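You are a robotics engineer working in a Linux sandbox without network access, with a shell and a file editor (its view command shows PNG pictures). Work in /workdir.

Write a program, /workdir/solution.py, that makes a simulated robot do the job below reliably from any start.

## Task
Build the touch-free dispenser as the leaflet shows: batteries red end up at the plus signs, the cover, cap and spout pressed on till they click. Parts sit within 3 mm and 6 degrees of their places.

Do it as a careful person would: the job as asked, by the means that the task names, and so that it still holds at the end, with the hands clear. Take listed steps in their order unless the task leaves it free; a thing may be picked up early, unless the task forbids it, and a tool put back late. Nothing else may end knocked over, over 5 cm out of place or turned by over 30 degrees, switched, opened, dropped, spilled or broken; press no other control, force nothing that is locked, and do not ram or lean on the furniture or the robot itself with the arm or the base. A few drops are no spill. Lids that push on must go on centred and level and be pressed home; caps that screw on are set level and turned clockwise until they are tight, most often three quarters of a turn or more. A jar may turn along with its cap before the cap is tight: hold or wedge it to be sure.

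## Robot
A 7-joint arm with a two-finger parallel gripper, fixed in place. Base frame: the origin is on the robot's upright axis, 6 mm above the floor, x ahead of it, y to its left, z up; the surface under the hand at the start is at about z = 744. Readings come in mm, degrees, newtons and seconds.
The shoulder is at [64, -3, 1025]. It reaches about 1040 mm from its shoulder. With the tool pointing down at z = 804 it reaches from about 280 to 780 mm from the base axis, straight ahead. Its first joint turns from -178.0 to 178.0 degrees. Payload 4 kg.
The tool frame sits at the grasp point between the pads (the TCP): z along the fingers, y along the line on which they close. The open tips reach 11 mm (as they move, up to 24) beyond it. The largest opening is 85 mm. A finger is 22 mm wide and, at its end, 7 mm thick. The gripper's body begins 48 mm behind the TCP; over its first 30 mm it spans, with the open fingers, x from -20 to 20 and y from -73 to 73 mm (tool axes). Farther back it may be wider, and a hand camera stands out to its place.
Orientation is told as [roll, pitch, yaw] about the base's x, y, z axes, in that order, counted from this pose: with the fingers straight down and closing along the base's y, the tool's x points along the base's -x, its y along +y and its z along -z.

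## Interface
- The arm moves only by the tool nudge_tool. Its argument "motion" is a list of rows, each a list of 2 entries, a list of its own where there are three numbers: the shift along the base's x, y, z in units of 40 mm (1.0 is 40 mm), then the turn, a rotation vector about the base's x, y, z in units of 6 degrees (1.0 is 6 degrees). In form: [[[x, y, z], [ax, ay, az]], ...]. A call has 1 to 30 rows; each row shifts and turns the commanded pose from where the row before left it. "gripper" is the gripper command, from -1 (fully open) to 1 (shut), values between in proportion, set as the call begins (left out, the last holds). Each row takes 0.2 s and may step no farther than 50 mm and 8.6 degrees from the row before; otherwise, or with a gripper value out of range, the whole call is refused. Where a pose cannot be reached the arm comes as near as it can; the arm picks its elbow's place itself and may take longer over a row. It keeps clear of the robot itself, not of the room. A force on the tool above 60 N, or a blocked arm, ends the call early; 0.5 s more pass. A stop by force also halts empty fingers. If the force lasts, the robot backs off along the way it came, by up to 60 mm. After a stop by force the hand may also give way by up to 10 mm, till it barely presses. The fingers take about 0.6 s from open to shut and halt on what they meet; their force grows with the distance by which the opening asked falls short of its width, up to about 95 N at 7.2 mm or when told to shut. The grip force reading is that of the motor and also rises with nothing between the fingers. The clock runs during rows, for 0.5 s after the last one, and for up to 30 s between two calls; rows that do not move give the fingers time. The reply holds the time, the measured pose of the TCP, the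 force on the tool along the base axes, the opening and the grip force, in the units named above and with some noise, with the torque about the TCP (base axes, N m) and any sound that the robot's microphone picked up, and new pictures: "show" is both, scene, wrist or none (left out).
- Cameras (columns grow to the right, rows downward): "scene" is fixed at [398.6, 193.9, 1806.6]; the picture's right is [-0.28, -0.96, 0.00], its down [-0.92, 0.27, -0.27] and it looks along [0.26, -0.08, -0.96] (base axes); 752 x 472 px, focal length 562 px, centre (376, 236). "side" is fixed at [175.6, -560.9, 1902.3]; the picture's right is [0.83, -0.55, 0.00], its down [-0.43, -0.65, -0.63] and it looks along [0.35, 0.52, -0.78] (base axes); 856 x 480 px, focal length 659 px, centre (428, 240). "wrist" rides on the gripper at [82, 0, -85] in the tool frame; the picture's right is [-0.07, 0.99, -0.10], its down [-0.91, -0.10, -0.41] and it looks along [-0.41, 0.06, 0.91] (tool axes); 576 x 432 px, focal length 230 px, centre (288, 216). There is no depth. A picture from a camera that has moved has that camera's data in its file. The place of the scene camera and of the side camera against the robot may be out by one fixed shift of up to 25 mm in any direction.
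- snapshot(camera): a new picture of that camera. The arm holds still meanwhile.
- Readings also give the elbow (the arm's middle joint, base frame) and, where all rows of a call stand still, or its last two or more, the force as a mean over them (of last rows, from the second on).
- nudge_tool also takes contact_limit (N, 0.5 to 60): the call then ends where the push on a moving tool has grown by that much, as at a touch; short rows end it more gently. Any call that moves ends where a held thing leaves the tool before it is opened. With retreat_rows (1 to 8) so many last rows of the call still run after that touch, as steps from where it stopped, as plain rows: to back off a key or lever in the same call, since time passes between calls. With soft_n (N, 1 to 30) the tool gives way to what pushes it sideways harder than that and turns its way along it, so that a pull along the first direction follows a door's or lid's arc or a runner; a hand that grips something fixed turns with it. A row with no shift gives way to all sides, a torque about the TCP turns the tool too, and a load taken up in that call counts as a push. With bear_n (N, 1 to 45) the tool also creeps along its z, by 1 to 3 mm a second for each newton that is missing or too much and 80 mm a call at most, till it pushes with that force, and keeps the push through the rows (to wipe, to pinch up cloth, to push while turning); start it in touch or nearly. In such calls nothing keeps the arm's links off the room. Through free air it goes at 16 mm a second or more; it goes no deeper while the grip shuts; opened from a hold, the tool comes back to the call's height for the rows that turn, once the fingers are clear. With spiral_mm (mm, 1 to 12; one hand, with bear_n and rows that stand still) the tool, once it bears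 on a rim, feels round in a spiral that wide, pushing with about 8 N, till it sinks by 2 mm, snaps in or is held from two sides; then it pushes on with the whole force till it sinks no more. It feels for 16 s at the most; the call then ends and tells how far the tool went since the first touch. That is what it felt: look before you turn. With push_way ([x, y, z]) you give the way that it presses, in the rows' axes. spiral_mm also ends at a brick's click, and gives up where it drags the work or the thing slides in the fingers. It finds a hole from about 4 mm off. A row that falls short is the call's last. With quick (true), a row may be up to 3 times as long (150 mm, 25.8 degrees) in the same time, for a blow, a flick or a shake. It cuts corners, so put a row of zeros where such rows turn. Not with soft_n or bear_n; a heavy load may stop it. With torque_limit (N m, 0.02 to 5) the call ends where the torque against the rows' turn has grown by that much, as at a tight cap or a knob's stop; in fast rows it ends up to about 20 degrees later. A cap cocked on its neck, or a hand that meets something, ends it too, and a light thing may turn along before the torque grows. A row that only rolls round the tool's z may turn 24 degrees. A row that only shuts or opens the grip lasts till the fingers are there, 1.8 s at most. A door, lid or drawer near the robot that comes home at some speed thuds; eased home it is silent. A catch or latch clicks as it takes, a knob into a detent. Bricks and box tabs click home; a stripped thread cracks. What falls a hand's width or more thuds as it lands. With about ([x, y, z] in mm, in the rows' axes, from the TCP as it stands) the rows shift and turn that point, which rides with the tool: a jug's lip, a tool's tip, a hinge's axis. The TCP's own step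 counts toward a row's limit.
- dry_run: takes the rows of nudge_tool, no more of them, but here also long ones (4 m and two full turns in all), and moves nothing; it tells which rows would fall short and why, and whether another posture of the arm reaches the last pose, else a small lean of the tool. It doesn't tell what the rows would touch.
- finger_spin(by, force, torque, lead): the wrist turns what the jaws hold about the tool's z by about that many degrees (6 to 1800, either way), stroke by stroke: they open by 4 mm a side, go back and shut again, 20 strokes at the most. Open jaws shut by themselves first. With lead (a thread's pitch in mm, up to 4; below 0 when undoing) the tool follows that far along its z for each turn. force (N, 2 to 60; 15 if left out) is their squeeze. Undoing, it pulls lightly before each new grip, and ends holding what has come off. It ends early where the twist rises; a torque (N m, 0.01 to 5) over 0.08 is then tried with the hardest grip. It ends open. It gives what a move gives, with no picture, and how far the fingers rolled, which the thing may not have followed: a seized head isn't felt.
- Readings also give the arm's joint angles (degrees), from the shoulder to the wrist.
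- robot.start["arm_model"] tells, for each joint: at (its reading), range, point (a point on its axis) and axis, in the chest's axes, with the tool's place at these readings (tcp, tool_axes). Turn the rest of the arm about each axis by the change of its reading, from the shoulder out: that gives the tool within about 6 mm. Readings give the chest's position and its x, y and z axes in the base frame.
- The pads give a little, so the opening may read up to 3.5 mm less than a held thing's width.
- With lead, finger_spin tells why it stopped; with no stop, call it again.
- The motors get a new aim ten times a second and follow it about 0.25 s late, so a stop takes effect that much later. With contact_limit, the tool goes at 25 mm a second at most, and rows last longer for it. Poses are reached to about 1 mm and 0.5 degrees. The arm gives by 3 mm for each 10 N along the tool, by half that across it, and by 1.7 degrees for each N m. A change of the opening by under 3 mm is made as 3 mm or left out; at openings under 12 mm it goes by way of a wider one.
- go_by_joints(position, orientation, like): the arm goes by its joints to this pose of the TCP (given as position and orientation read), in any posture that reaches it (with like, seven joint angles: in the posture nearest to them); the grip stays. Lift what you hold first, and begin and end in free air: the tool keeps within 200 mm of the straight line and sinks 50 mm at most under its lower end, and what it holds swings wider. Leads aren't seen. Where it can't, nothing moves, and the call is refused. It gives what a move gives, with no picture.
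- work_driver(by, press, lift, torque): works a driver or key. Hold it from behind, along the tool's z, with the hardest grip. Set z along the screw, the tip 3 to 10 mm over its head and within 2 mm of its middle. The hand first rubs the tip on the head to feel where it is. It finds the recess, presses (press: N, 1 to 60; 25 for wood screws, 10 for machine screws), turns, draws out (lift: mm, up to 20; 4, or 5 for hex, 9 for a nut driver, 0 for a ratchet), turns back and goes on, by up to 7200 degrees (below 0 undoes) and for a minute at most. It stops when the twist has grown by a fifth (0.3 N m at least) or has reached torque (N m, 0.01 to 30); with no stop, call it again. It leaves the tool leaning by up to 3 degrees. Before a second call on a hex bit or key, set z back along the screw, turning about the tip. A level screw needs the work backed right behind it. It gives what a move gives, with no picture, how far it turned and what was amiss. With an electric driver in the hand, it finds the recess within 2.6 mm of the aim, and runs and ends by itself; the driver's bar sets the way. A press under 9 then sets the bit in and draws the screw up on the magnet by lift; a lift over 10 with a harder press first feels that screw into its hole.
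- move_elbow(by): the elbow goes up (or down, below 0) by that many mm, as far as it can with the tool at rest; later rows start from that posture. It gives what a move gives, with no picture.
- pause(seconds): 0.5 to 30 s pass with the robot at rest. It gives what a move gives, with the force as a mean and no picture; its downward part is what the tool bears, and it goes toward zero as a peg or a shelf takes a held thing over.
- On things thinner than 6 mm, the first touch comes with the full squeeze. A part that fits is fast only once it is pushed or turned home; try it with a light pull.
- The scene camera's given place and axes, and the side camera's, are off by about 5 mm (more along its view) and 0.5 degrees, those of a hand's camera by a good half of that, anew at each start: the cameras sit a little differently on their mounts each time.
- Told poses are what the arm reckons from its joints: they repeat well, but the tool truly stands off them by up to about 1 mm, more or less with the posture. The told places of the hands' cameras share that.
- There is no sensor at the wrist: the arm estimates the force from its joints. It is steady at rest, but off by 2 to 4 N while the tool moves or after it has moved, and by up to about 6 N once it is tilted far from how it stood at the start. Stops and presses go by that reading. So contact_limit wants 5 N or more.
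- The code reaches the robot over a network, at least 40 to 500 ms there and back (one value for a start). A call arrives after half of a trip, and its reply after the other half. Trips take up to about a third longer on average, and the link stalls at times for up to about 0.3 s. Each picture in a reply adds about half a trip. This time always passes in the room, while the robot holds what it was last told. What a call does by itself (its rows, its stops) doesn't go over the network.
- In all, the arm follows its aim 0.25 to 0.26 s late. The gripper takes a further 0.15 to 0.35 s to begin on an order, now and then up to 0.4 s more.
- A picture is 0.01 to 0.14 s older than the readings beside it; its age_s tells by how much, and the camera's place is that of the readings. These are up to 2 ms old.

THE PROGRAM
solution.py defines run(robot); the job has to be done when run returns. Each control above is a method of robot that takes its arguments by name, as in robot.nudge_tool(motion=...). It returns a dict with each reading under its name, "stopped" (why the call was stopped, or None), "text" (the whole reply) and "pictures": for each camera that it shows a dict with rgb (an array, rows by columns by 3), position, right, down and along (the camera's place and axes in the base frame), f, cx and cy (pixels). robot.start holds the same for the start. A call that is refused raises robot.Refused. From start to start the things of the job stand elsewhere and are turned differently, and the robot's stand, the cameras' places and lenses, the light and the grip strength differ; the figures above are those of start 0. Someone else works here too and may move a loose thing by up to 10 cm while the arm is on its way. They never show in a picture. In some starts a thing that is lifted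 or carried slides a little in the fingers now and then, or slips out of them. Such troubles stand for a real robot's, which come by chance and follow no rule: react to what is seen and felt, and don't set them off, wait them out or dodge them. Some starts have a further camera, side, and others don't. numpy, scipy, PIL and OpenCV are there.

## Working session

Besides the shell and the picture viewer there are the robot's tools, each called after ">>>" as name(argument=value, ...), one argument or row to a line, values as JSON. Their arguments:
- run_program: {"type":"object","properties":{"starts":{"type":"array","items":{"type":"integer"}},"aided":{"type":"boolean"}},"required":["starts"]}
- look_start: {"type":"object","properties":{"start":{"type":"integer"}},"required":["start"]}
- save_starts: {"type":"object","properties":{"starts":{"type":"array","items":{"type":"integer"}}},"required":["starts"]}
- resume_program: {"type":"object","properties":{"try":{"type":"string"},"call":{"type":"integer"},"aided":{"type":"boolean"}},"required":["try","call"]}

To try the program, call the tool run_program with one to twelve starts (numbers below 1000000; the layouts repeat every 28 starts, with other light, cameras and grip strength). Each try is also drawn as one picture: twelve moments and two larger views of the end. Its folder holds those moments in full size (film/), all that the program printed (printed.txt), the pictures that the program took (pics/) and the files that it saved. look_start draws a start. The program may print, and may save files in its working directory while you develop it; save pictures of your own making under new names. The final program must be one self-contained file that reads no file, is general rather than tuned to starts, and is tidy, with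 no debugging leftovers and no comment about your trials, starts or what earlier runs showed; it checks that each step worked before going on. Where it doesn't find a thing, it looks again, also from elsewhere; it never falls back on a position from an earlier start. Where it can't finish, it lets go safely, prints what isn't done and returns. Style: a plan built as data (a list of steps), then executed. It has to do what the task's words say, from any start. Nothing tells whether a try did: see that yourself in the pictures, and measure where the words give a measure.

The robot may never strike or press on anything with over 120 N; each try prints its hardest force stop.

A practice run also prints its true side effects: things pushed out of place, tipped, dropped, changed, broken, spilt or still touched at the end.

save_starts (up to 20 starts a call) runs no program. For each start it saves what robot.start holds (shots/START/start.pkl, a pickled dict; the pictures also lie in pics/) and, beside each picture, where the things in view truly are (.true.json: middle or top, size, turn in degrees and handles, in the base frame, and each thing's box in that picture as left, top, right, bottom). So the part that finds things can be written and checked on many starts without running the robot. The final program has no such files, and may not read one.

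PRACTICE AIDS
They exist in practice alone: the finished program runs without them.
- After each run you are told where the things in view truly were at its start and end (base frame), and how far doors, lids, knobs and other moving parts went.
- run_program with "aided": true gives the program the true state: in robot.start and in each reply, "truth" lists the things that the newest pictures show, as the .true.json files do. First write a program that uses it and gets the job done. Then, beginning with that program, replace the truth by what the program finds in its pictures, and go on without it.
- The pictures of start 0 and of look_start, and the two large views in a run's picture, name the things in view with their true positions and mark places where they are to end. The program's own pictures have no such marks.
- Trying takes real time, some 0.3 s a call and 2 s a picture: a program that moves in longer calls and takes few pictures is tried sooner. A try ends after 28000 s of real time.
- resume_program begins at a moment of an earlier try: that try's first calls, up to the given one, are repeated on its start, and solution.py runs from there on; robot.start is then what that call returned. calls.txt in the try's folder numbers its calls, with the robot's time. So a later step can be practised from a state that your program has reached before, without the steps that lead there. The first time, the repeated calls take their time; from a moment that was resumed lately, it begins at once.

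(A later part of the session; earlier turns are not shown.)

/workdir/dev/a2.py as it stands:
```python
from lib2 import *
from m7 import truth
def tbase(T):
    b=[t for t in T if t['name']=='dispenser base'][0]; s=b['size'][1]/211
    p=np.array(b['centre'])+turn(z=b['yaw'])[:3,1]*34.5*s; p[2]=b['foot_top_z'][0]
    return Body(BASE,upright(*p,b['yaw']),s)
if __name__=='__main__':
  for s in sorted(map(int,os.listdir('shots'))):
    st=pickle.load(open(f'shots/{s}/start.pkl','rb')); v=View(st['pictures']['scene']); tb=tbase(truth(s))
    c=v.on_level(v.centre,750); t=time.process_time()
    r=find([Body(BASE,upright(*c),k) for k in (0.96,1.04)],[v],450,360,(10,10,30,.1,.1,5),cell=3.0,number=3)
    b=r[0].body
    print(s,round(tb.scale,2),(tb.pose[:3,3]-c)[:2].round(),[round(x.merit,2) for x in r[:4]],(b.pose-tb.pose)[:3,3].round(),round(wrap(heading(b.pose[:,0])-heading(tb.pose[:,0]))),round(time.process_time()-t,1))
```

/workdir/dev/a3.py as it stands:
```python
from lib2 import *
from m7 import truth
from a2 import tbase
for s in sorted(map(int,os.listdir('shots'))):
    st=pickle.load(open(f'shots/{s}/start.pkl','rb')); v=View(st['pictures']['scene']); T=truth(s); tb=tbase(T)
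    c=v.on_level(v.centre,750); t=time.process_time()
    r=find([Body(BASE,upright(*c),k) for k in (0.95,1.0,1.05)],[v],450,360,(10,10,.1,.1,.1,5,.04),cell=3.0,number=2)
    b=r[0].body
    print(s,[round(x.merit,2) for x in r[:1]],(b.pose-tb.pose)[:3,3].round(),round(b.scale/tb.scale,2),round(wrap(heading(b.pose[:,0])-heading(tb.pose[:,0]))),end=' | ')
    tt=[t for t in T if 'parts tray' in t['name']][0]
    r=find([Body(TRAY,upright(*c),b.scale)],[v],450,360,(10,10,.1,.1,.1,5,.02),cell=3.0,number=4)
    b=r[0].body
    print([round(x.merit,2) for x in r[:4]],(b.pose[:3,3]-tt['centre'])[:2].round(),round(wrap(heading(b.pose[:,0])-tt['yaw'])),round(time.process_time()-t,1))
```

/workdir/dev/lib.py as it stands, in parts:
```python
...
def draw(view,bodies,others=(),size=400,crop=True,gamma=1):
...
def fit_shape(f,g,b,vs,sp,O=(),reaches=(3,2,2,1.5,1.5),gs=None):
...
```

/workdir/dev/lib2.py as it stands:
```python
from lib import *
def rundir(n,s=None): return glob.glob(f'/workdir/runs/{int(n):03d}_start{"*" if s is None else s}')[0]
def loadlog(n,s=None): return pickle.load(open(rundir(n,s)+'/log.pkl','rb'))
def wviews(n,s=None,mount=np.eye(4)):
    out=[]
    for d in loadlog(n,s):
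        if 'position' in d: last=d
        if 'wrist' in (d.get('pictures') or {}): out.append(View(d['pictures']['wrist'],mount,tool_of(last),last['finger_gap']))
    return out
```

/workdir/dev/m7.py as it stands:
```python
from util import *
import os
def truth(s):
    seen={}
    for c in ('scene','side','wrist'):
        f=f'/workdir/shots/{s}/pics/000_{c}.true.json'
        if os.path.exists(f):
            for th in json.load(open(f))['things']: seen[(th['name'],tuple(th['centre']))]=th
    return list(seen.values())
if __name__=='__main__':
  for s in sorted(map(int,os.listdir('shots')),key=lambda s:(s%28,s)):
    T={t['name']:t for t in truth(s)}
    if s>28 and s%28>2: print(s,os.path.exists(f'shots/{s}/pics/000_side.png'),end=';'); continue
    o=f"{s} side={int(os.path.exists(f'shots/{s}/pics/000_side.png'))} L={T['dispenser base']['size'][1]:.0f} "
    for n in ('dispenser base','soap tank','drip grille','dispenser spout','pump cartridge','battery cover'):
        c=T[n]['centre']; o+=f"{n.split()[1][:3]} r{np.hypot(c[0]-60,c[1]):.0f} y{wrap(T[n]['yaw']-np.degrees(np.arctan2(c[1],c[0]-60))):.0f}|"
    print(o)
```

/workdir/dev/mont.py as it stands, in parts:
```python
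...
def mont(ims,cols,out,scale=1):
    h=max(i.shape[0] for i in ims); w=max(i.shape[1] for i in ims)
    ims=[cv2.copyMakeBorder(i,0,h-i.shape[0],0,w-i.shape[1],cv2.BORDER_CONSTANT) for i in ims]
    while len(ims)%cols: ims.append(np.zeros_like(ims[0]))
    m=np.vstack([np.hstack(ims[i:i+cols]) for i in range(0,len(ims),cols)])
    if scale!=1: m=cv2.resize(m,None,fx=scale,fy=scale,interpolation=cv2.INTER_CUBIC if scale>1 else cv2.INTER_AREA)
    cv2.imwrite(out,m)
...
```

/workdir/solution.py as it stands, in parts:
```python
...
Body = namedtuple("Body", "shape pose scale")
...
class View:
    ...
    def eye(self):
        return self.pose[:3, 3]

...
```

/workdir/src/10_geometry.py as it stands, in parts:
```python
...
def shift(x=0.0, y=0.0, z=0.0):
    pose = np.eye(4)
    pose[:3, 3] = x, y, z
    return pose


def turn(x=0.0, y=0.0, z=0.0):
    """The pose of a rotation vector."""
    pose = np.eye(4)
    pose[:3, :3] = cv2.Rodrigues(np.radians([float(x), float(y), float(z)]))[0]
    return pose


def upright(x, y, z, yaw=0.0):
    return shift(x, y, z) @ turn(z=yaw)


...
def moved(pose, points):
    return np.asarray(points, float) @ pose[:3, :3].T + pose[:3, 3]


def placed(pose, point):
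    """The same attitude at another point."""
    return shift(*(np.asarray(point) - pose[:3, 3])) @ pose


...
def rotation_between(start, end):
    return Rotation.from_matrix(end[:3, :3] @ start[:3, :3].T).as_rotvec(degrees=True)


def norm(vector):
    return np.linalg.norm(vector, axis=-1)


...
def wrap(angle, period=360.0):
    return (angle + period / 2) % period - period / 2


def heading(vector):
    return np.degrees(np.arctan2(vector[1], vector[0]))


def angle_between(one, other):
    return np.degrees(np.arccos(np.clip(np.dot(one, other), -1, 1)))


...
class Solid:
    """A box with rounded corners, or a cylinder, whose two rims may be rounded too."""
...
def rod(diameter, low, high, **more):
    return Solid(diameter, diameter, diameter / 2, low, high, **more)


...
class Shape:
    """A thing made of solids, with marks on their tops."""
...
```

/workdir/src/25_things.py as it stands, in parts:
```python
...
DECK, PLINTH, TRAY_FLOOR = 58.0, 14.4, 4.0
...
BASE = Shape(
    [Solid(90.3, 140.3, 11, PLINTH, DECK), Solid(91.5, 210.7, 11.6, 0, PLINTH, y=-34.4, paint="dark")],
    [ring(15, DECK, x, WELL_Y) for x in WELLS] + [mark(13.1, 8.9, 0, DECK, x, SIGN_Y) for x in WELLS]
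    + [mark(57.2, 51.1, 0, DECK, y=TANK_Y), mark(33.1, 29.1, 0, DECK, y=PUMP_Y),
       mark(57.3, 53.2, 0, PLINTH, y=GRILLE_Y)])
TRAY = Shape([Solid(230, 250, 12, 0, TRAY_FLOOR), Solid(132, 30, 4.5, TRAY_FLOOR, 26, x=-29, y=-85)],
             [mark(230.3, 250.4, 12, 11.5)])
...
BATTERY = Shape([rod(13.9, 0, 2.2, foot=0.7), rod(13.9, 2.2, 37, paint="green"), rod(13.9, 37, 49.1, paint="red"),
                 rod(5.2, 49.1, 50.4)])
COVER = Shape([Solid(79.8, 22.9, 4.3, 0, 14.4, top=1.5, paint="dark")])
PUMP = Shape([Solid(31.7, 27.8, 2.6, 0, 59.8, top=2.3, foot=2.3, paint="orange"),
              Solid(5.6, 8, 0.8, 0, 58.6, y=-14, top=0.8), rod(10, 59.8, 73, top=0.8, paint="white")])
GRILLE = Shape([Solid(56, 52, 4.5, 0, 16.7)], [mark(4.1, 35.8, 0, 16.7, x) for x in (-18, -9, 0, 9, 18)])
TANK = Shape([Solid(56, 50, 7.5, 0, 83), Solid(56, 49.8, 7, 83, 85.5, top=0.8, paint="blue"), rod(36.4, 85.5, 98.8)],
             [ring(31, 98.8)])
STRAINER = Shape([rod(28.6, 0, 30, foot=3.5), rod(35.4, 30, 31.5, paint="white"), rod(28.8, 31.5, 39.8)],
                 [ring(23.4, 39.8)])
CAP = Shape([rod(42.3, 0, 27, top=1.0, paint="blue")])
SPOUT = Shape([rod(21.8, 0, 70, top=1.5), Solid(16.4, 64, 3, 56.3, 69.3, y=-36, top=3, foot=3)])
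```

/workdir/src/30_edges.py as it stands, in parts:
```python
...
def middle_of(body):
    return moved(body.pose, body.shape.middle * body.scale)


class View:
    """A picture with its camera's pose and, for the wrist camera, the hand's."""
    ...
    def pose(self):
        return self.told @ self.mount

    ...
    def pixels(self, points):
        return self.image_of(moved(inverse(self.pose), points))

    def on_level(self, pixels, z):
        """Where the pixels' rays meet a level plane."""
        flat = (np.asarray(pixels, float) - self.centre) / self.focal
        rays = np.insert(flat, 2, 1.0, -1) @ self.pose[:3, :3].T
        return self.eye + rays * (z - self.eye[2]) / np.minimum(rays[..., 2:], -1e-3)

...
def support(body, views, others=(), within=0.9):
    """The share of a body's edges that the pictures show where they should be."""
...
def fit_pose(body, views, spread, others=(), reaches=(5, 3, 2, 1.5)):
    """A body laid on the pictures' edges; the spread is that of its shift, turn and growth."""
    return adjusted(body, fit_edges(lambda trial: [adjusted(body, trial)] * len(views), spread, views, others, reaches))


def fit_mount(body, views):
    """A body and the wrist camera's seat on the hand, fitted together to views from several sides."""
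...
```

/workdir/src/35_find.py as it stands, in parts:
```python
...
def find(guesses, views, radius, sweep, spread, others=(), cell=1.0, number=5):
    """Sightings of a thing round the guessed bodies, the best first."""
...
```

```bash
cd /workdir && cat > dev/a4.py <<'E'
from lib2 import *
from m7 import truth
for s in (0,2,16):
    print(s,[(t['name'],t['centre'],t['size']) for t in truth(s) if t['name']!='battery'])
E
python dev/a4.py; sed -i "s/    tt=\[t for t in T if 'parts tray' in t\['name'\]\]\[0\]/    tt=[t for t in T if 'spout' in t['name']][0]/" dev/a3.py; python dev/a3.py | sed 's/np.float64//g;s/[()]//g'
```

```text
0 [('dispenser base', [639.0, -77.0, 775.0], [96.0, 220.0, 60.0]), ('drip grille', [762.0, 170.0, 758.0], [58.0, 54.0, 18.0]), ('pump cartridge', [653.0, 169.0, 787.0], [33.0, 33.0, 76.0]), ('soap tank', [787.0, 248.0, 800.0], [58.0, 52.0, 103.0]), ('tank strainer', [576.0, 154.0, 769.0], [37.0, 35.0, 41.0]), ('battery cover', [688.0, 224.0, 756.0], [83.0, 24.0, 15.0]), ('tank cap', [651.0, 112.0, 763.0], [44.0, 44.0, 28.0]), ('dispenser spout', [744.0, 92.0, 784.0], [23.0, 82.0, 73.0])]
2 [('dispenser base', [656.0, 0.0, 776.0], [90.0, 207.0, 57.0]), ('drip grille', [743.0, 290.0, 760.0], [55.0, 51.0, 17.0]), ('pump cartridge', [645.0, 247.0, 787.0], [31.0, 31.0, 72.0]), ('soap tank', [707.0, 360.0, 800.0], [55.0, 49.0, 97.0]), ('tank strainer', [588.0, 192.0, 771.0], [35.0, 33.0, 39.0]), ('battery cover', [637.0, 301.0, 758.0], [79.0, 23.0, 14.0]), ('tank cap', [665.0, 198.0, 764.0], [42.0, 42.0, 26.0]), ('dispenser spout', [749.0, 226.0, 785.0], [22.0, 77.0, 69.0]), ('dispenser parts tray', [667.0, 285.0, 760.0], [226.0, 246.0, 26.0])]
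16 [('dispenser base', [613.0, 144.0, 774.0], [93.0, 212.0, 58.0]), ('drip grille', [711.0, 397.0, 757.0], [56.0, 52.0, 17.0]), ('pump cartridge', [626.0, 371.0, 785.0], [32.0, 32.0, 73.0]), ('soap tank', [694.0, 475.0, 798.0], [56.0, 50.0, 100.0]), ('tank strainer', [552.0, 300.0, 768.0], [35.0, 34.0, 40.0]), ('battery cover', [616.0, 426.0, 756.0], [80.0, 23.0, 15.0]), ('tank cap', [624.0, 315.0, 762.0], [43.0, 43.0, 27.0]), ('dispenser spout', [718.0, 322.0, 783.0], [22.0, 79.0, 70.0]), ('jar lid', [607.0, -22.0, 774.0], [45.0, 44.0, 12.0]), ('bottle cap', [622.0, -153.0, 826.0], [24.0, 24.0, 16.0]), ('travel jar', [607.0, -22.0, 760.0], [43.0, 43.0, 32.0]), ('bottle cap', [704.0, -142.0, 826.0], [24.0, 24.0, 16.0])]
0 [0.93] [4. 7. 6.] 1.0 0 | [0.93, 0.88, 0.72, 0.71] [-36. 105.] -1 6.0
1 [0.9] [ 10. -18.  -2.] 1.01 0 | [0.94, 0.88, 0.64, 0.63] [-34.  80.] -1 6.0
2 [0.94] [-1. -8.  3.] 1.02 -1 | [0.99, 0.93, 0.8, 0.76] [-81.  55.] 0 5.7
3 [0.65] [ 5. -5. -6.] 1.03 0 | [0.91, 0.82, 0.74, 0.73] [29. 94.] 0 5.8
4 [0.89] [2. 4. 2.] 1.01 0 | [0.95, 0.9, 0.73, 0.57] [-63.  78.] 0 5.7
5 [0.88] [-5. -6.  9.] 1.01 0 | [0.98, 0.91, 0.65, 0.52] [-59.  80.] 0 5.8
6 [0.91] [-1.  2.  8.] 1.02 0 | [0.93, 0.84, 0.57, 0.57] [-78.  82.] 0 6.2
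7 [0.93] [12. -3.  8.] 1.01 0 | [0.96, 0.89, 0.7, 0.61] [-72.  61.] 0 6.0
8 [0.92] [ 3. -9.  0.] 1.02 0 | [0.83, 0.74, 0.55, 0.55] [58. 85.] 0 6.1
9 [0.93] [11. -9. -6.] 1.02 -1 | [0.98, 0.9, 0.84, 0.68] [-58.  76.] -1 6.0
10 [0.9] [-2.  5. -1.] 1.02 0 | [0.98, 0.9, 0.59, 0.57] [-65.  96.] 0 5.9
11 [0.88] [ 6. -1. -4.] 1.02 0 | [0.92, 0.87, 0.69, 0.64] [-55.  77.] 0 5.5
12 [0.97] [ 6. -4. -8.] 1.03 0 | [0.95, 0.86, 0.8, 0.59] [-76.  77.] -1 5.8
13 [0.87] [ 4.  2. -7.] 1.02 0 | [0.97, 0.86, 0.75, 0.68] [-25. 101.] -1 5.7
14 [0.92] [21.  4. -4.] 1.02 0 | [0.9, 0.8, 0.6, 0.58] [-46.  93.] 0 5.8
15 [0.88] [ 12. -17.  -8.] 1.01 0 | [0.99, 0.9, 0.7, 0.65] [-55.  71.] 0 5.9
16 [0.95] [0. 8. 5.] 1.0 0 | [0.87, 0.87, 0.6, 0.55] [-74.  80.] 0 5.9
17 [0.94] [14. -9. -7.] 1.02 -1 | [0.85, 0.81, 0.65, 0.62] [-5. 97.] 179 5.9
18 [0.93] [ -2. -11.   3.] 1.01 -1 | [0.92, 0.84, 0.69, 0.66] [-79.  55.] 0 5.8
19 [0.93] [-3. -4.  1.] 1.01 0 | [0.95, 0.89, 0.68, 0.67] [26. 88.] 0 5.5
20 [0.89] [10.  6.  2.] 1.01 0 | [0.89, 0.82, 0.72, 0.61] [-58.  84.] 0 5.6
21 [0.89] [-11.  -5.  -9.] 1.03 0 | [0.91, 0.84, 0.48, 0.44] [-80.  82.] 0 5.9
22 [0.93] [ 13. -12.  -8.] 1.02 1 | [0.95, 0.9, 0.66, 0.64] [-43.  72.] 0 5.7
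23 [0.93] [ 4. -8.  3.] 1.02 0 | [0.94, 0.86, 0.64, 0.52] [-53.  84.] 0 5.9
24 [0.91] [7. 8. 8.] 1.0 1 | [0.91, 0.86, 0.6, 0.55] [-42.  92.] 1 5.7
25 [0.95] [ 1. 10. -1.] 1.02 0 | [0.97, 0.89, 0.68, 0.63] [82. 74.] 0 5.8
26 [0.91] [-12.   8.   9.] 1.01 -1 | [0.91, 0.84, 0.75, 0.75] [-65.  95.] 1 5.9
27 [0.88] [-8. -4.  6.] 1.02 0 | [0.96, 0.89, 0.65, 0.64] [-78.  74.] 0 6.0
28 [0.97] [ -1. -13.   6.] 1.02 0 | [0.96, 0.89, 0.65, 0.65] [-43.  91.] 0 6.0
29 [0.89] [ -2. -13.  -2.] 1.03 1 | [0.92, 0.84, 0.61, 0.6] [-48.  90.] 0 5.7
30 [0.84] [  4. -23.   3.] 1.02 -1 | [0.98, 0.95, 0.8, 0.78] [-76.  40.] 0 5.7
31 [0.9] [ -9. -12.  -6.] 1.03 -1 | [0.88, 0.86, 0.7, 0.62] [13. 85.] 0 5.8
32 [0.98] [-2. -1.  2.] 1.02 1 | [0.89, 0.75, 0.71, 0.62] [-70.  76.] 0 5.9
33 [0.94] [ 2. -5.  9.] 1.02 0 | [0.92, 0.85, 0.67, 0.65] [-52.  82.] 0 5.9
34 [0.91] [1. 5. 8.] 0.99 0 | [0.98, 0.92, 0.7, 0.61] [-78.  80.] 0 5.8
35 [0.89] [-1.  6.  8.] 1.01 0 | [0.97, 0.9, 0.76, 0.75] [-84.  71.] 0 5.7
36 [0.96] [ 6. -3.  0.] 1.02 0 | [0.89, 0.81, 0.68, 0.63] [61. 90.] 0 5.8
37 [0.85] [13. -8. -6.] 1.02 0 | [0.95, 0.86, 0.68, 0.66] [-56.  74.] 0 5.7
38 [0.87] [12. -5. -1.] 1.02 0 | [0.97, 0.81, 0.72, 0.72] [-52.  84.] 0 5.9
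39 [0.84] [-5. -6. -4.] 1.02 -1 | [0.92, 0.92, 0.73, 0.72] [-62.  70.] -1 5.5
40 [0.98] [-6. -4. -8.] 1.03 0 | [0.92, 0.83, 0.71, 0.67] [-88.  76.] -1 5.9
41 [0.85] [ 5. -1. -7.] 1.03 1 | [0.84, 0.76, 0.56, 0.54] [-28. 100.] 0 5.8
56 [0.96] [-8. -8.  6.] 1.02 0 | [0.96, 0.88, 0.68, 0.65] [-48.  95.] 0 5.9
57 [0.97] [ -5. -10.  -2.] 1.03 0 | [0.94, 0.87, 0.55, 0.46] [-50.  92.] 0 6.2
84 [0.91] [10.  6.  6.] 1.02 0 | [0.87, 0.79, 0.69, 0.66] [-34. 110.] 0 6.1
85 [0.98] [12.  0. -2.] 1.02 1 | [0.89, 0.82, 0.62, 0.57] [-34. 102.] 0 6.1
1000 [0.94] [ 14. -15.   2.] 1.03 0 | [0.94, 0.87, 0.71, 0.71] [-51.  66.] 0 6.0
20001 [0.92] [13.  6. -6.] 1.04 0 | [0.97, 0.9, 0.78, 0.75] [-60.  92.] 0 6.1
```

```bash
cd /workdir && cat > dev/a5.py <<'E'
from lib2 import *
from a2 import tbase
def resting(shape,scale,point,attitude):
    c=moved(attitude,shape.corners*scale); m=moved(attitude,shape.middle*scale)
    return Body(shape,shift(*(np.array(point)-(m[0],m[1],c[:,2].min())))@attitude,scale)
out={}
for s in map(int,sys.argv[1:]):
    L=loadlog(11,s); T=L[0]['truth']; tb=tbase(T); vs=wviews(11,s); t0=time.process_time()
    v=View(L[0]['pictures']['scene']); c=v.on_level(v.centre,750)
    b=find([Body(BASE,upright(*c),k) for k in (0.95,1.0,1.05)],[v],450,360,(10,10,.1,.1,.1,5,.04),cell=3.0,number=2)[0].body
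    tr=find([Body(TRAY,upright(*c),b.scale)],[v],450,360,(10,10,.1,.1,.1,5,.02),cell=3.0,number=4)[0].body
    r=find([b._replace(scale=b.scale*k) for k in (.96,1,1.04)],[vs[2]],60,10,(10,10,.1,.1,.1,5,.04),cell=1.5,number=2)
    b,m=fit_mount(fit_pose(r[0].body,vs[2:7],(5,5,10,.05,.05,2,.04),reaches=(12,8)),vs[2:7])
    for v in vs: v.mount=m
    print(s,'base',round(r[0].merit,2),round(support(b,vs[2:7]),2),(b.pose-tb.pose)[:3,3],round(b.scale/tb.scale,4),'mount',m[:3,3],rotation_between(np.eye(4),m),round(time.process_time()-t0,1))
    k=b.scale; z=b.pose[2,3]; V=vs[7:10]
    r=find([Body(TRAY,placed(tr.pose@turn(z=a),np.r_[tr.pose[:2,3],z]),k) for a in (0,180)],V,60,10,(10,10,.1,.1,.1,5),cell=2,number=1); tr=r[0].body
    print(' tray',[round(x.merit,2) for x in r])
    c=moved(tr.pose,(0,0,TRAY_FLOOR*k)); found=[]
    for name,shape,sweep in [('soap tank',TANK,180),('dispenser spout',SPOUT,360),('pump cartridge',PUMP,360),('tank cap',CAP,0),('tank strainer',STRAINER,0),('drip grille',GRILLE,180),('battery cover',COVER,180),('battery',BATTERY,0)]:
        t0=time.process_time()
        g=[resting(shape,k,c,a) for a in ([np.eye(4),turn(x=180)] if shape is BATTERY else [np.eye(4)])]
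        tilt=3 if shape is SPOUT else 1 if shape is BATTERY else .2
        r=find(g,V,160,sweep,(4,4,.3+tilt/2,tilt,tilt,8 if sweep else .01),others=found,number=7 if shape is BATTERY else 5)
        n=4 if shape is BATTERY else 1; best=[]; rest=[]
        for x in r:
            if len(best)<n and all(norm(middle_of(x.body)-middle_of(y.body))>10 for y in best): best.append(x)
            elif all(norm(middle_of(x.body)-middle_of(y.body))>2 or norm(rotation_between(x.body.pose,y.body.pose))>10 for y in best): rest.append(round(x.merit,2))
        for x in best:
            t=min([t for t in T if t['name']==name],key=lambda t:norm(t['centre']-middle_of(x.body)))
            print('  ',name,round(x.merit,2),rest[:2],(middle_of(x.body)-t['centre']).round(1),round(wrap(heading(x.body.pose[:,0])-t['yaw'],sweep),1) if sweep else '',round(angle_between(x.body.pose[:3,2],(0,0,1)),1),t['tilt'],round(time.process_time()-t0,1))
            found.append(x.body)
    pickle.dump((m,b,tr,[(f.pose,f.scale) for f in found]) if 0 else (m,b.pose,k,tr.pose,[f.pose for f in found]),open(f'v/fit{s}.pkl','wb'))
E
(python dev/a5.py 1 2 3 4 > v/o1.txt & python dev/a5.py 5 8 12 14 > v/o2.txt; wait); cat v/o1.txt v/o2.txt | sed 's/np.float64//g;s/[()]//g'
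```

```text
1 base 0.98 0.96 [-0.07  0.38 -0.81] 1.0067 mount [1.36 2.36 0.59] [-0.04 -0.21  0.42] 6.7
 tray [0.61, 0.55]
   soap tank 0.71 [0.41, 0.4] [ 1.  -0.   0.2] 0.5 0.1 0 0.8
   dispenser spout 0.81 [0.65, 0.62] [-0.7  0.7  0.4] -0.9 2.3 3 1.4
   pump cartridge 0.86 [0.76, 0.53] [-0.3  0.6 -0.5] 0.3 0.0 0 1.3
   tank cap 0.9 [] [-0.1  0.3 -0.5]  0.0 0 0.1
   tank strainer 0.87 [] [-1.2  1.2  0.4]  0.0 0 0.1
   drip grille 0.94 [0.78, 0.75] [ 0.3  0.2 -0.4] -0.0 0.0 0 0.8
   battery cover 0.83 [0.71, 0.65] [-0.5  0.7 -0.1] 0.1 0.0 0 0.9
   battery 0.56 [0.34, 0.13] [ 167.3 -111.6   -0.2]  0.0 0 0.9
   battery 0.36 [0.34, 0.13] [-1.   1.3  0.1]  0.4 0 0.9
   battery 0.34 [0.34, 0.13] [-0.5  0.9  0.1]  0.6 0 0.9
   battery 0.24 [0.34, 0.13] [0.7 1.9 0.4]  179.0 180 0.9
2 base 0.95 0.93 [ 0.55 -0.57  0.94] 1.0046 mount [0.03 0.69 3.9 ] [-0.22 -0.04  0.18] 6.4
 tray [0.69, 0.59]
   soap tank 0.86 [0.49, 0.47] [ 1.8 -0.5  0.6] -0.2 0.2 0 0.8
   dispenser spout 0.9 [0.66, 0.63] [ 1.2 -0.2  0.8] 0.3 2.8 3 1.3
   pump cartridge 0.89 [0.84, 0.56] [ 1.4 -0.8  0.9] -0.7 0.0 0 1.2
   tank cap 0.89 [] [ 1.  -1.4  1.2]  0.0 0 0.1
   tank strainer 0.91 [] [ 0.7 -0.6  0.5]  0.0 0 0.1
   drip grille 0.95 [0.77, 0.72] [ 1.  -0.6  0.4] -0.5 0.0 0 0.7
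   battery cover 0.81 [0.6, 0.42] [ 1.2 -0.8  1.1] -0.8 0.0 0 0.8
   battery 0.54 [0.17, 0.14] [ 0.5 -0.7  0.5]  0.2 0 0.8
   battery 0.44 [0.17, 0.14] [ 29.  -45.    0.8]  179.7 0 0.8
   battery 0.27 [0.17, 0.14] [ 0.4 -0.6  0.5]  0.2 0 0.8
   battery 0.17 [0.17, 0.14] [ 0.1 -0.6  0.5]  179.6 180 0.8
3 base 0.99 0.95 [-0.78  0.06  0.43] 1.0027 mount [ 2.12  0.65 -0.33] [ 0.19  0.17 -0.49] 6.2
 tray [0.69, 0.6]
   soap tank 0.87 [0.52, 0.51] [-0.1  0.6  0.1] 0.2 0.2 0 1.3
   dispenser spout 0.91 [0.72, 0.66] [0.2 0.5 0.5] 0.4 2.7 3 1.2
   pump cartridge 0.93 [0.83, 0.53] [-0.3  0.4  0. ] -0.2 0.0 0 1.0
   tank cap 0.93 [] [-0.9 -0.2  0. ]  0.0 0 0.1
   tank strainer 0.91 [] [-0.8 -0.1  0.2]  0.1 0 0.1
   drip grille 0.94 [0.83, 0.77] [-0.9  0.   0. ] 0.3 0.1 0 0.7
   battery cover 0.91 [0.75, 0.74] [-0.3  0.9  0. ] 0.2 0.0 0 0.8
   battery 0.78 [0.18, 0.15] [ 28.8 -61.8   0.3]  0.2 0 0.9
   battery 0.46 [0.18, 0.15] [-42.3 -27.5   0.4]  179.4 0 0.9
   battery 0.25 [0.18, 0.15] [-0.6  0.3  0.2]  0.6 0 0.9
   battery 0.2 [0.18, 0.15] [-0.9  1.   0.5]  179.8 180 0.9
4 base 0.98 0.98 [-0.12 -0.05 -0.56] 1.0068 mount [-0.54  3.39 -4.88] [ 0.07 -0.1  -0.09] 6.3
 tray [0.75, 0.61]
   soap tank 0.77 [0.45, 0.41] [0.7 0.2 0.5] 0.4 0.2 0 0.7
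   dispenser spout 0.88 [0.6, 0.59] [ 0.1 -0.1  0.8] -0.3 2.6 3 1.2
   pump cartridge 0.91 [0.78, 0.51] [-0.5  0.3 -0. ] -0.0 0.1 0 1.1
   tank cap 0.94 [] [0.1 0.1 0.7]  0.0 0 0.1
   tank strainer 0.89 [0.41] [-0.2  0.3 -0. ]  0.0 0 0.2
   drip grille 0.95 [0.78, 0.73] [-0.1 -0.7  0.3] 0.0 0.0 0 0.8
   battery cover 0.81 [0.66, 0.55] [ 0.2 -0.1 -0.4] 0.1 0.0 0 0.8
   battery 0.43 [0.12, 0.12] [ -6.5 -57.2  -0.1]  179.3 0 0.9
   battery 0.33 [0.12, 0.12] [0.6 0.2 0.2]  0.4 0 0.9
   battery 0.22 [0.12, 0.12] [-0.   0.4  0.3]  0.5 0 0.9
   battery 0.12 [0.12, 0.12] [-1.1 -0.1  0.4]  179.1 180 0.9
5 base 0.93 0.0 [-0.27 -0.23 -0.45] 1.0072 mount [-2.86  0.87 -6.06] [ 0.1  -0.05 -0.22] 6.5
 tray [0.0, 0.0]
   soap tank 0.0 [0.0, 0.0] [-281.7 -283.    -0.5] -87.0 0.0 0 0.7
   dispenser spout 0.0 [0.0, 0.0] [-278.7 -140.1    0.5] -82.2 0.0 3 1.3
   pump cartridge 0.0 [0.0, 0.0] [-189.7 -208.    -0. ] 15.2 0.0 0 1.1
   tank cap 0.0 [0.0, 0.0] [-181.7 -144.    -0.4]  0.0 0 0.2
   tank strainer 0.0 [0.0, 0.0] [-117.7 -176.    -0.2]  0.0 0 0.2
   drip grille 0.0 [0.0, 0.0] [-293.7 -211.    -0.4] 19.9 0.0 0 0.7
   battery cover 0.0 [0.0, 0.0] [-186.7 -276.    -0.5] 7.7 0.0 0 0.8
   battery 0.0 [0.0, 0.0] [-140.7 -211.    -0. ]  0.0 0 0.5
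   battery 0.0 [0.0, 0.0] [-128.7 -211.    -0. ]  0.0 0 0.5
   battery 0.0 [0.0, 0.0] [-116.7 -211.    -0. ]  0.0 0 0.5
   battery 0.0 [0.0, 0.0] [-104.7 -211.    -0. ]  0.0 0 0.5
8 base 0.96 0.95 [0.26 0.15 0.2 ] 0.9985 mount [ 1.71  2.62 -0.27] [ 0.12  0.35 -0.15] 6.5
 tray [0.71, 0.6]
   soap tank 0.93 [0.51, 0.45] [ 0.6 -0.5 -0. ] 0.4 0.2 0 0.8
   dispenser spout 0.89 [0.69, 0.65] [ 0.6 -0.4 -1.6] -0.4 3.3 3 1.3
   pump cartridge 0.88 [0.8, 0.57] [-0.2  0.3 -0.8] -0.6 0.0 0 1.3
   tank cap 0.91 [0.0] [-0.1  0.   0.2]  0.0 0 0.2
   tank strainer 0.94 [0.3] [-0.3 -0.1 -0.2]  0.1 0 0.2
   drip grille 0.96 [0.78, 0.78] [ 0.4 -0.4 -0.9] -0.2 0.0 0 0.8
   battery cover 0.91 [0.7, 0.68] [ 0.3 -0.3 -0.4] -0.2 0.0 0 0.8
   battery 0.41 [0.15, 0.15] [ 0.6  0.1 -1.2]  0.8 0 0.8
   battery 0.38 [0.15, 0.15] [ 126.3 -123.4   -0.2]  180.0 180 0.8
   battery 0.23 [0.15, 0.15] [-0.1 -0.4 -1.1]  0.7 0 0.8
   battery 0.2 [0.15, 0.15] [ 0.6  0.9 -0.6]  179.3 180 0.8
12 base 0.95 0.96 [ 0.14 -0.18 -0.88] 1.0016 mount [ 0.92 -0.49 -0.93] [ 0.25 -0.22  0.09] 6.4
 tray [0.67, 0.55]
   soap tank 0.81 [0.5, 0.45] [ 0.6 -0.  -0.4] -0.2 0.2 0 0.8
   dispenser spout 0.9 [0.59, 0.56] [ 0.2 -0.1  0. ] -0.4 2.6 3 1.4
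   pump cartridge 0.89 [0.87, 0.55] [ 0.6 -0.2 -0.9] -0.1 0.1 0 1.2
   tank cap 0.92 [] [-0.1 -0.2 -0.2]  0.0 0 0.1
   tank strainer 0.92 [] [ 0.3  0.3 -0.4]  0.0 0 0.1
   drip grille 0.92 [0.74, 0.73] [ 0.7 -0.8 -0.3] 0.4 0.1 0 0.8
   battery cover 0.77 [0.62, 0.45] [ 0.1  0.1 -0.8] 0.1 0.0 0 0.9
   battery 0.79 [0.56, 0.16] [62.3  2.6 -0.8]  0.1 0 0.9
   battery 0.71 [0.56, 0.16] [200.9 -44.8  -0.8]  0.1 0 0.9
   battery 0.31 [0.56, 0.16] [-0.6 -0.2 -0.7]  1.1 0 0.9
   battery 0.22 [0.56, 0.16] [ 0.2  0.  -0.6]  0.3 0 0.9
14 base 0.96 0.98 [ 0.08 -0.29 -0.82] 1.0038 mount [0.34 1.98 0.65] [ 0.16 -0.19  0.18] 6.5
 tray [0.72, 0.63]
   soap tank 0.83 [0.6, 0.53] [-0.5 -0.5 -0.6] -0.3 0.0 0 0.8
   dispenser spout 0.91 [0.66, 0.62] [0.6 0.3 0.8] 0.3 2.9 3 1.4
   pump cartridge 0.9 [0.84, 0.7] [ 0.1 -0.9 -0.4] -0.6 0.1 0 1.3
   tank cap 0.94 [] [ 0.6 -1.3 -0.5]  0.0 0 0.1
   tank strainer 0.93 [0.49] [-0.3 -1.6 -0.7]  0.0 0 0.2
   drip grille 0.95 [0.78, 0.73] [ 0.7 -0.5 -0.6] 0.1 0.0 0 0.8
   battery cover 0.79 [0.63, 0.61] [-0.4 -0.5 -1. ] 0.7 0.0 0 0.9
   battery 0.4 [0.35, 0.16] [189.9 -75.2  -1.3]  180.0 0 0.9
   battery 0.28 [0.35, 0.16] [ 0.3 -1.1 -1. ]  0.3 0 0.9
   battery 0.25 [0.35, 0.16] [-0.1 -1.9 -1.1]  0.6 0 0.9
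   battery 0.23 [0.35, 0.16] [-0.3 -0.7 -0.1]  179.3 180 0.9
```

```bash
cd /workdir && cat > dev/a6.py <<'E'
from lib2 import *
ims=[]
for s in (1,3,8,12,14):
    m,b,k,tr,f=pickle.load(open(f'v/fit{s}.pkl','rb')); vs=wviews(11,s,m)
    for v in vs[7:10]:
        c=v.pixels(moved(tr,np.array([-10,-62,30])*k)); 
        ims.append(cv2.resize(cv2.getRectSubPix(np.ascontiguousarray(v.rgb[...,::-1]),(170,170),tuple(map(float,c))),None,fx=2,fy=2,interpolation=cv2.INTER_CUBIC))
ims=[ims[3*j+i] for i in range(3) for j in range(5)]
mont(ims,5,'v/a6.png')
E
python dev/a6.py
```

```text
(no output)
```

View /workdir/v/a6.png

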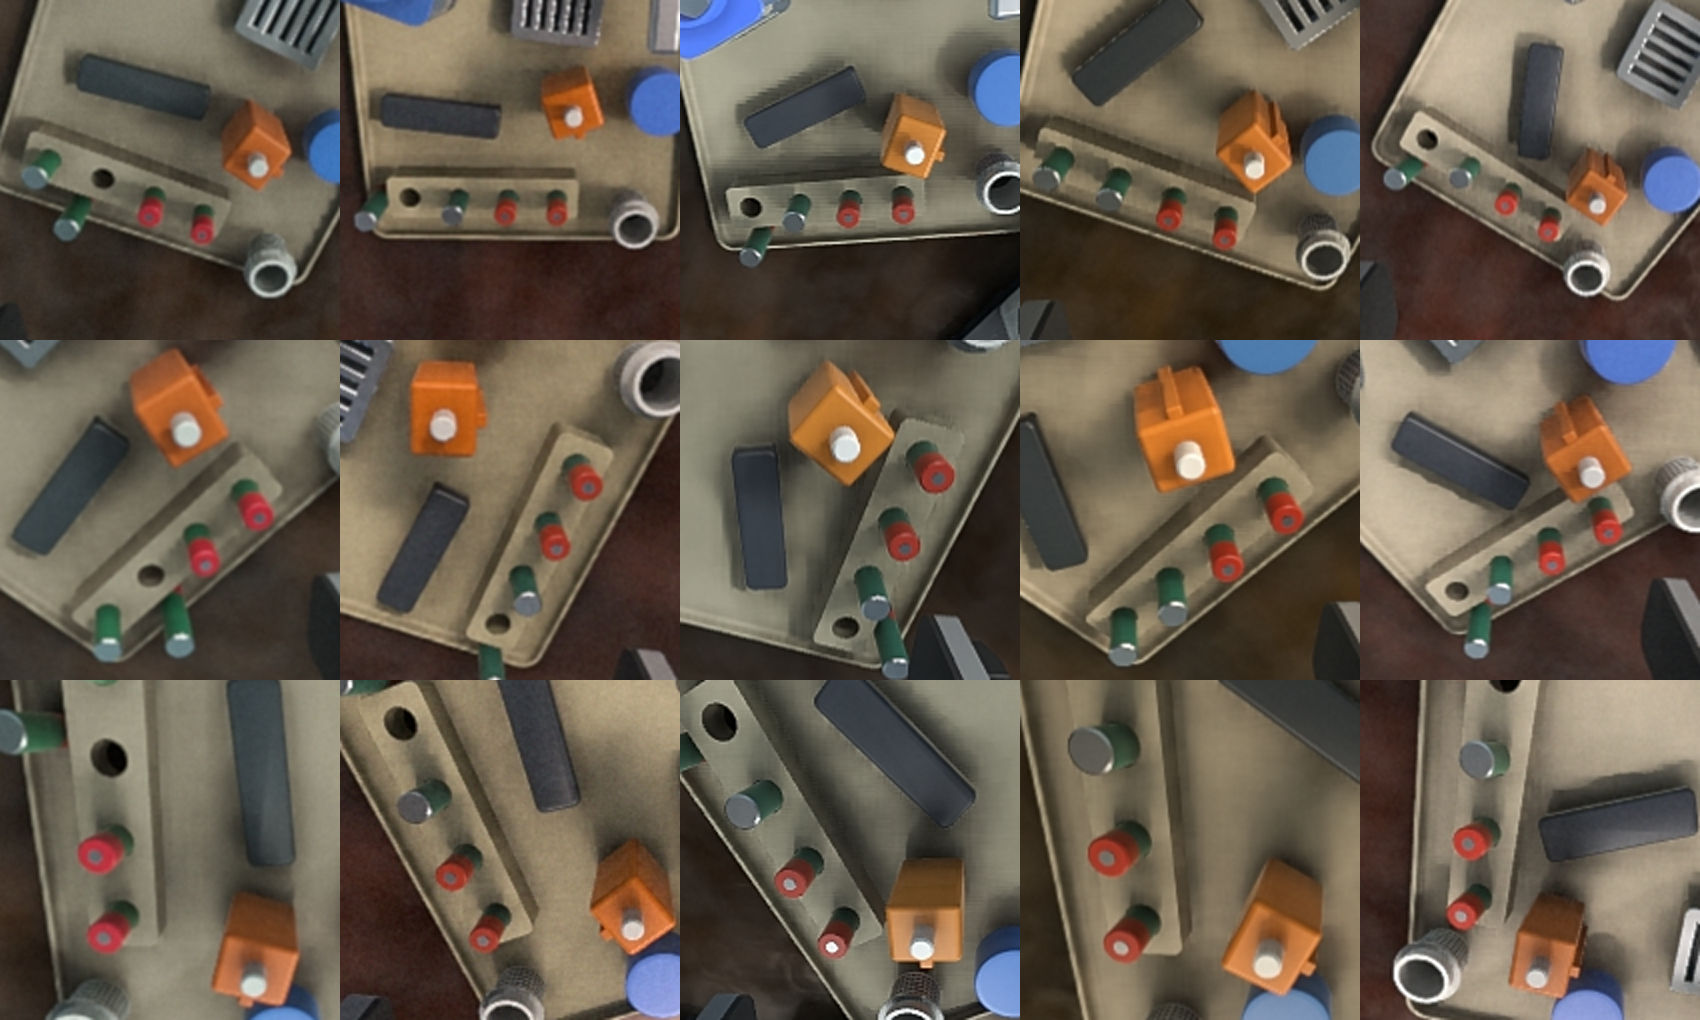

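```bash
cd /workdir && cat > dev/a7.py <<'E'
from lib2 import *
ims=[]
def pump(w,d,h,rw,ry,rh,sd,sh): return Shape([Solid(w,d,2.6,0,h,top=2.3,foot=2.3),Solid(rw,8,.5,0,rh,y=-ry+4),rod(sd,h,sh,top=.8)])
for s in (1,3,8,12,14,2,4):
    m,b,k,tr,f=pickle.load(open(f'v/fit{s}.pkl','rb')); vs=wviews(11,s,m)
    print(s,[round(support(Body(pump(31.7,27.8,59.8,5.6,18,rh,10,73),f[2],k),vs[7:10]),3) for rh in (20,24,28,32,36,40,44,48,58)])
    B=fit_shape(pump,(31.7,27.8,59.8,5.6,18,38,10,73),Body(PUMP,f[2],k),vs[7:10],np.array((2,2,.1,.1,.1,2)))
    if len(ims)<15: ims+=[draw(v,[B],size=300) for v in vs[7:10]]
ims=[ims[3*j+i] for i in range(3) for j in range(5)]
mont(ims,5,'v/a7.png')
E
python dev/a7.py | sed 's/np.float64//g;s/[()]//g'
```

```text
1 [0.847, 0.845, 0.846, 0.847, 0.843, 0.848, 0.841, 0.847, 0.85]
pump [664.63 130.41 755.42] [ 0. -0.  1.] -27.6 {'w': 31.47, 'd': 27.34, 'h': 59.59, 'rw': 5.79, 'ry': 17.36, 'rh': 38.22, 'sd': 9.79, 'sh': 72.87} 0.91
3 [0.919, 0.92, 0.919, 0.923, 0.918, 0.918, 0.92, 0.919, 0.931]
pump [ 420.44 -555.56  760.15] [-0. -0.  1.] -119.1 {'w': 31.69, 'd': 27.56, 'h': 59.82, 'rw': 5.93, 'ry': 17.92, 'rh': 38.2, 'sd': 9.79, 'sh': 72.71} 0.92
8 [0.881, 0.883, 0.883, 0.878, 0.883, 0.879, 0.875, 0.878, 0.892]
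pump [ 217.02 -645.53  753.85] [-0.  0.  1.] -90.8 {'w': 32.02, 'd': 28.15, 'h': 58.41, 'rw': 4.07, 'ry': 18.39, 'rh': 38.03, 'sd': 9.57, 'sh': 72.14} 0.94
12 [0.89, 0.893, 0.887, 0.882, 0.884, 0.887, 0.871, 0.87, 0.89]
pump [583.38 326.44 761.31] [0. 0. 1.] 71.0 {'w': 31.75, 'd': 27.52, 'h': 59.79, 'rw': 5.42, 'ry': 17.44, 'rh': 38.26, 'sd': 9.71, 'sh': 72.91} 0.9
14 [0.879, 0.876, 0.884, 0.878, 0.872, 0.884, 0.868, 0.882, 0.905]
pump [614.01 329.09 757.41] [0. 0. 1.] 88.2 {'w': 31.47, 'd': 27.79, 'h': 60.36, 'rw': 5.21, 'ry': 17.13, 'rh': 38.3, 'sd': 9.6, 'sh': 73.23} 0.88
2 [0.879, 0.88, 0.877, 0.863, 0.862, 0.869, 0.868, 0.862, 0.895]
pump [646.19 244.02 751.88] [ 0. -0.  1.] 176.1 {'w': 31.81, 'd': 27.46, 'h': 59.43, 'rw': 5.14, 'ry': 16.37, 'rh': 37.92, 'sd': 9.49, 'sh': 73.11} 0.9
4 [0.917, 0.917, 0.917, 0.915, 0.904, 0.893, 0.9, 0.886, 0.909]
pump [705.26 -45.4  751.46] [ 0. -0.  1.] -110.6 {'w': 31.44, 'd': 27.52, 'h': 59.85, 'rw': 5.49, 'ry': 16.68, 'rh': 37.88, 'sd': 9.8, 'sh': 73.08} 0.91
```

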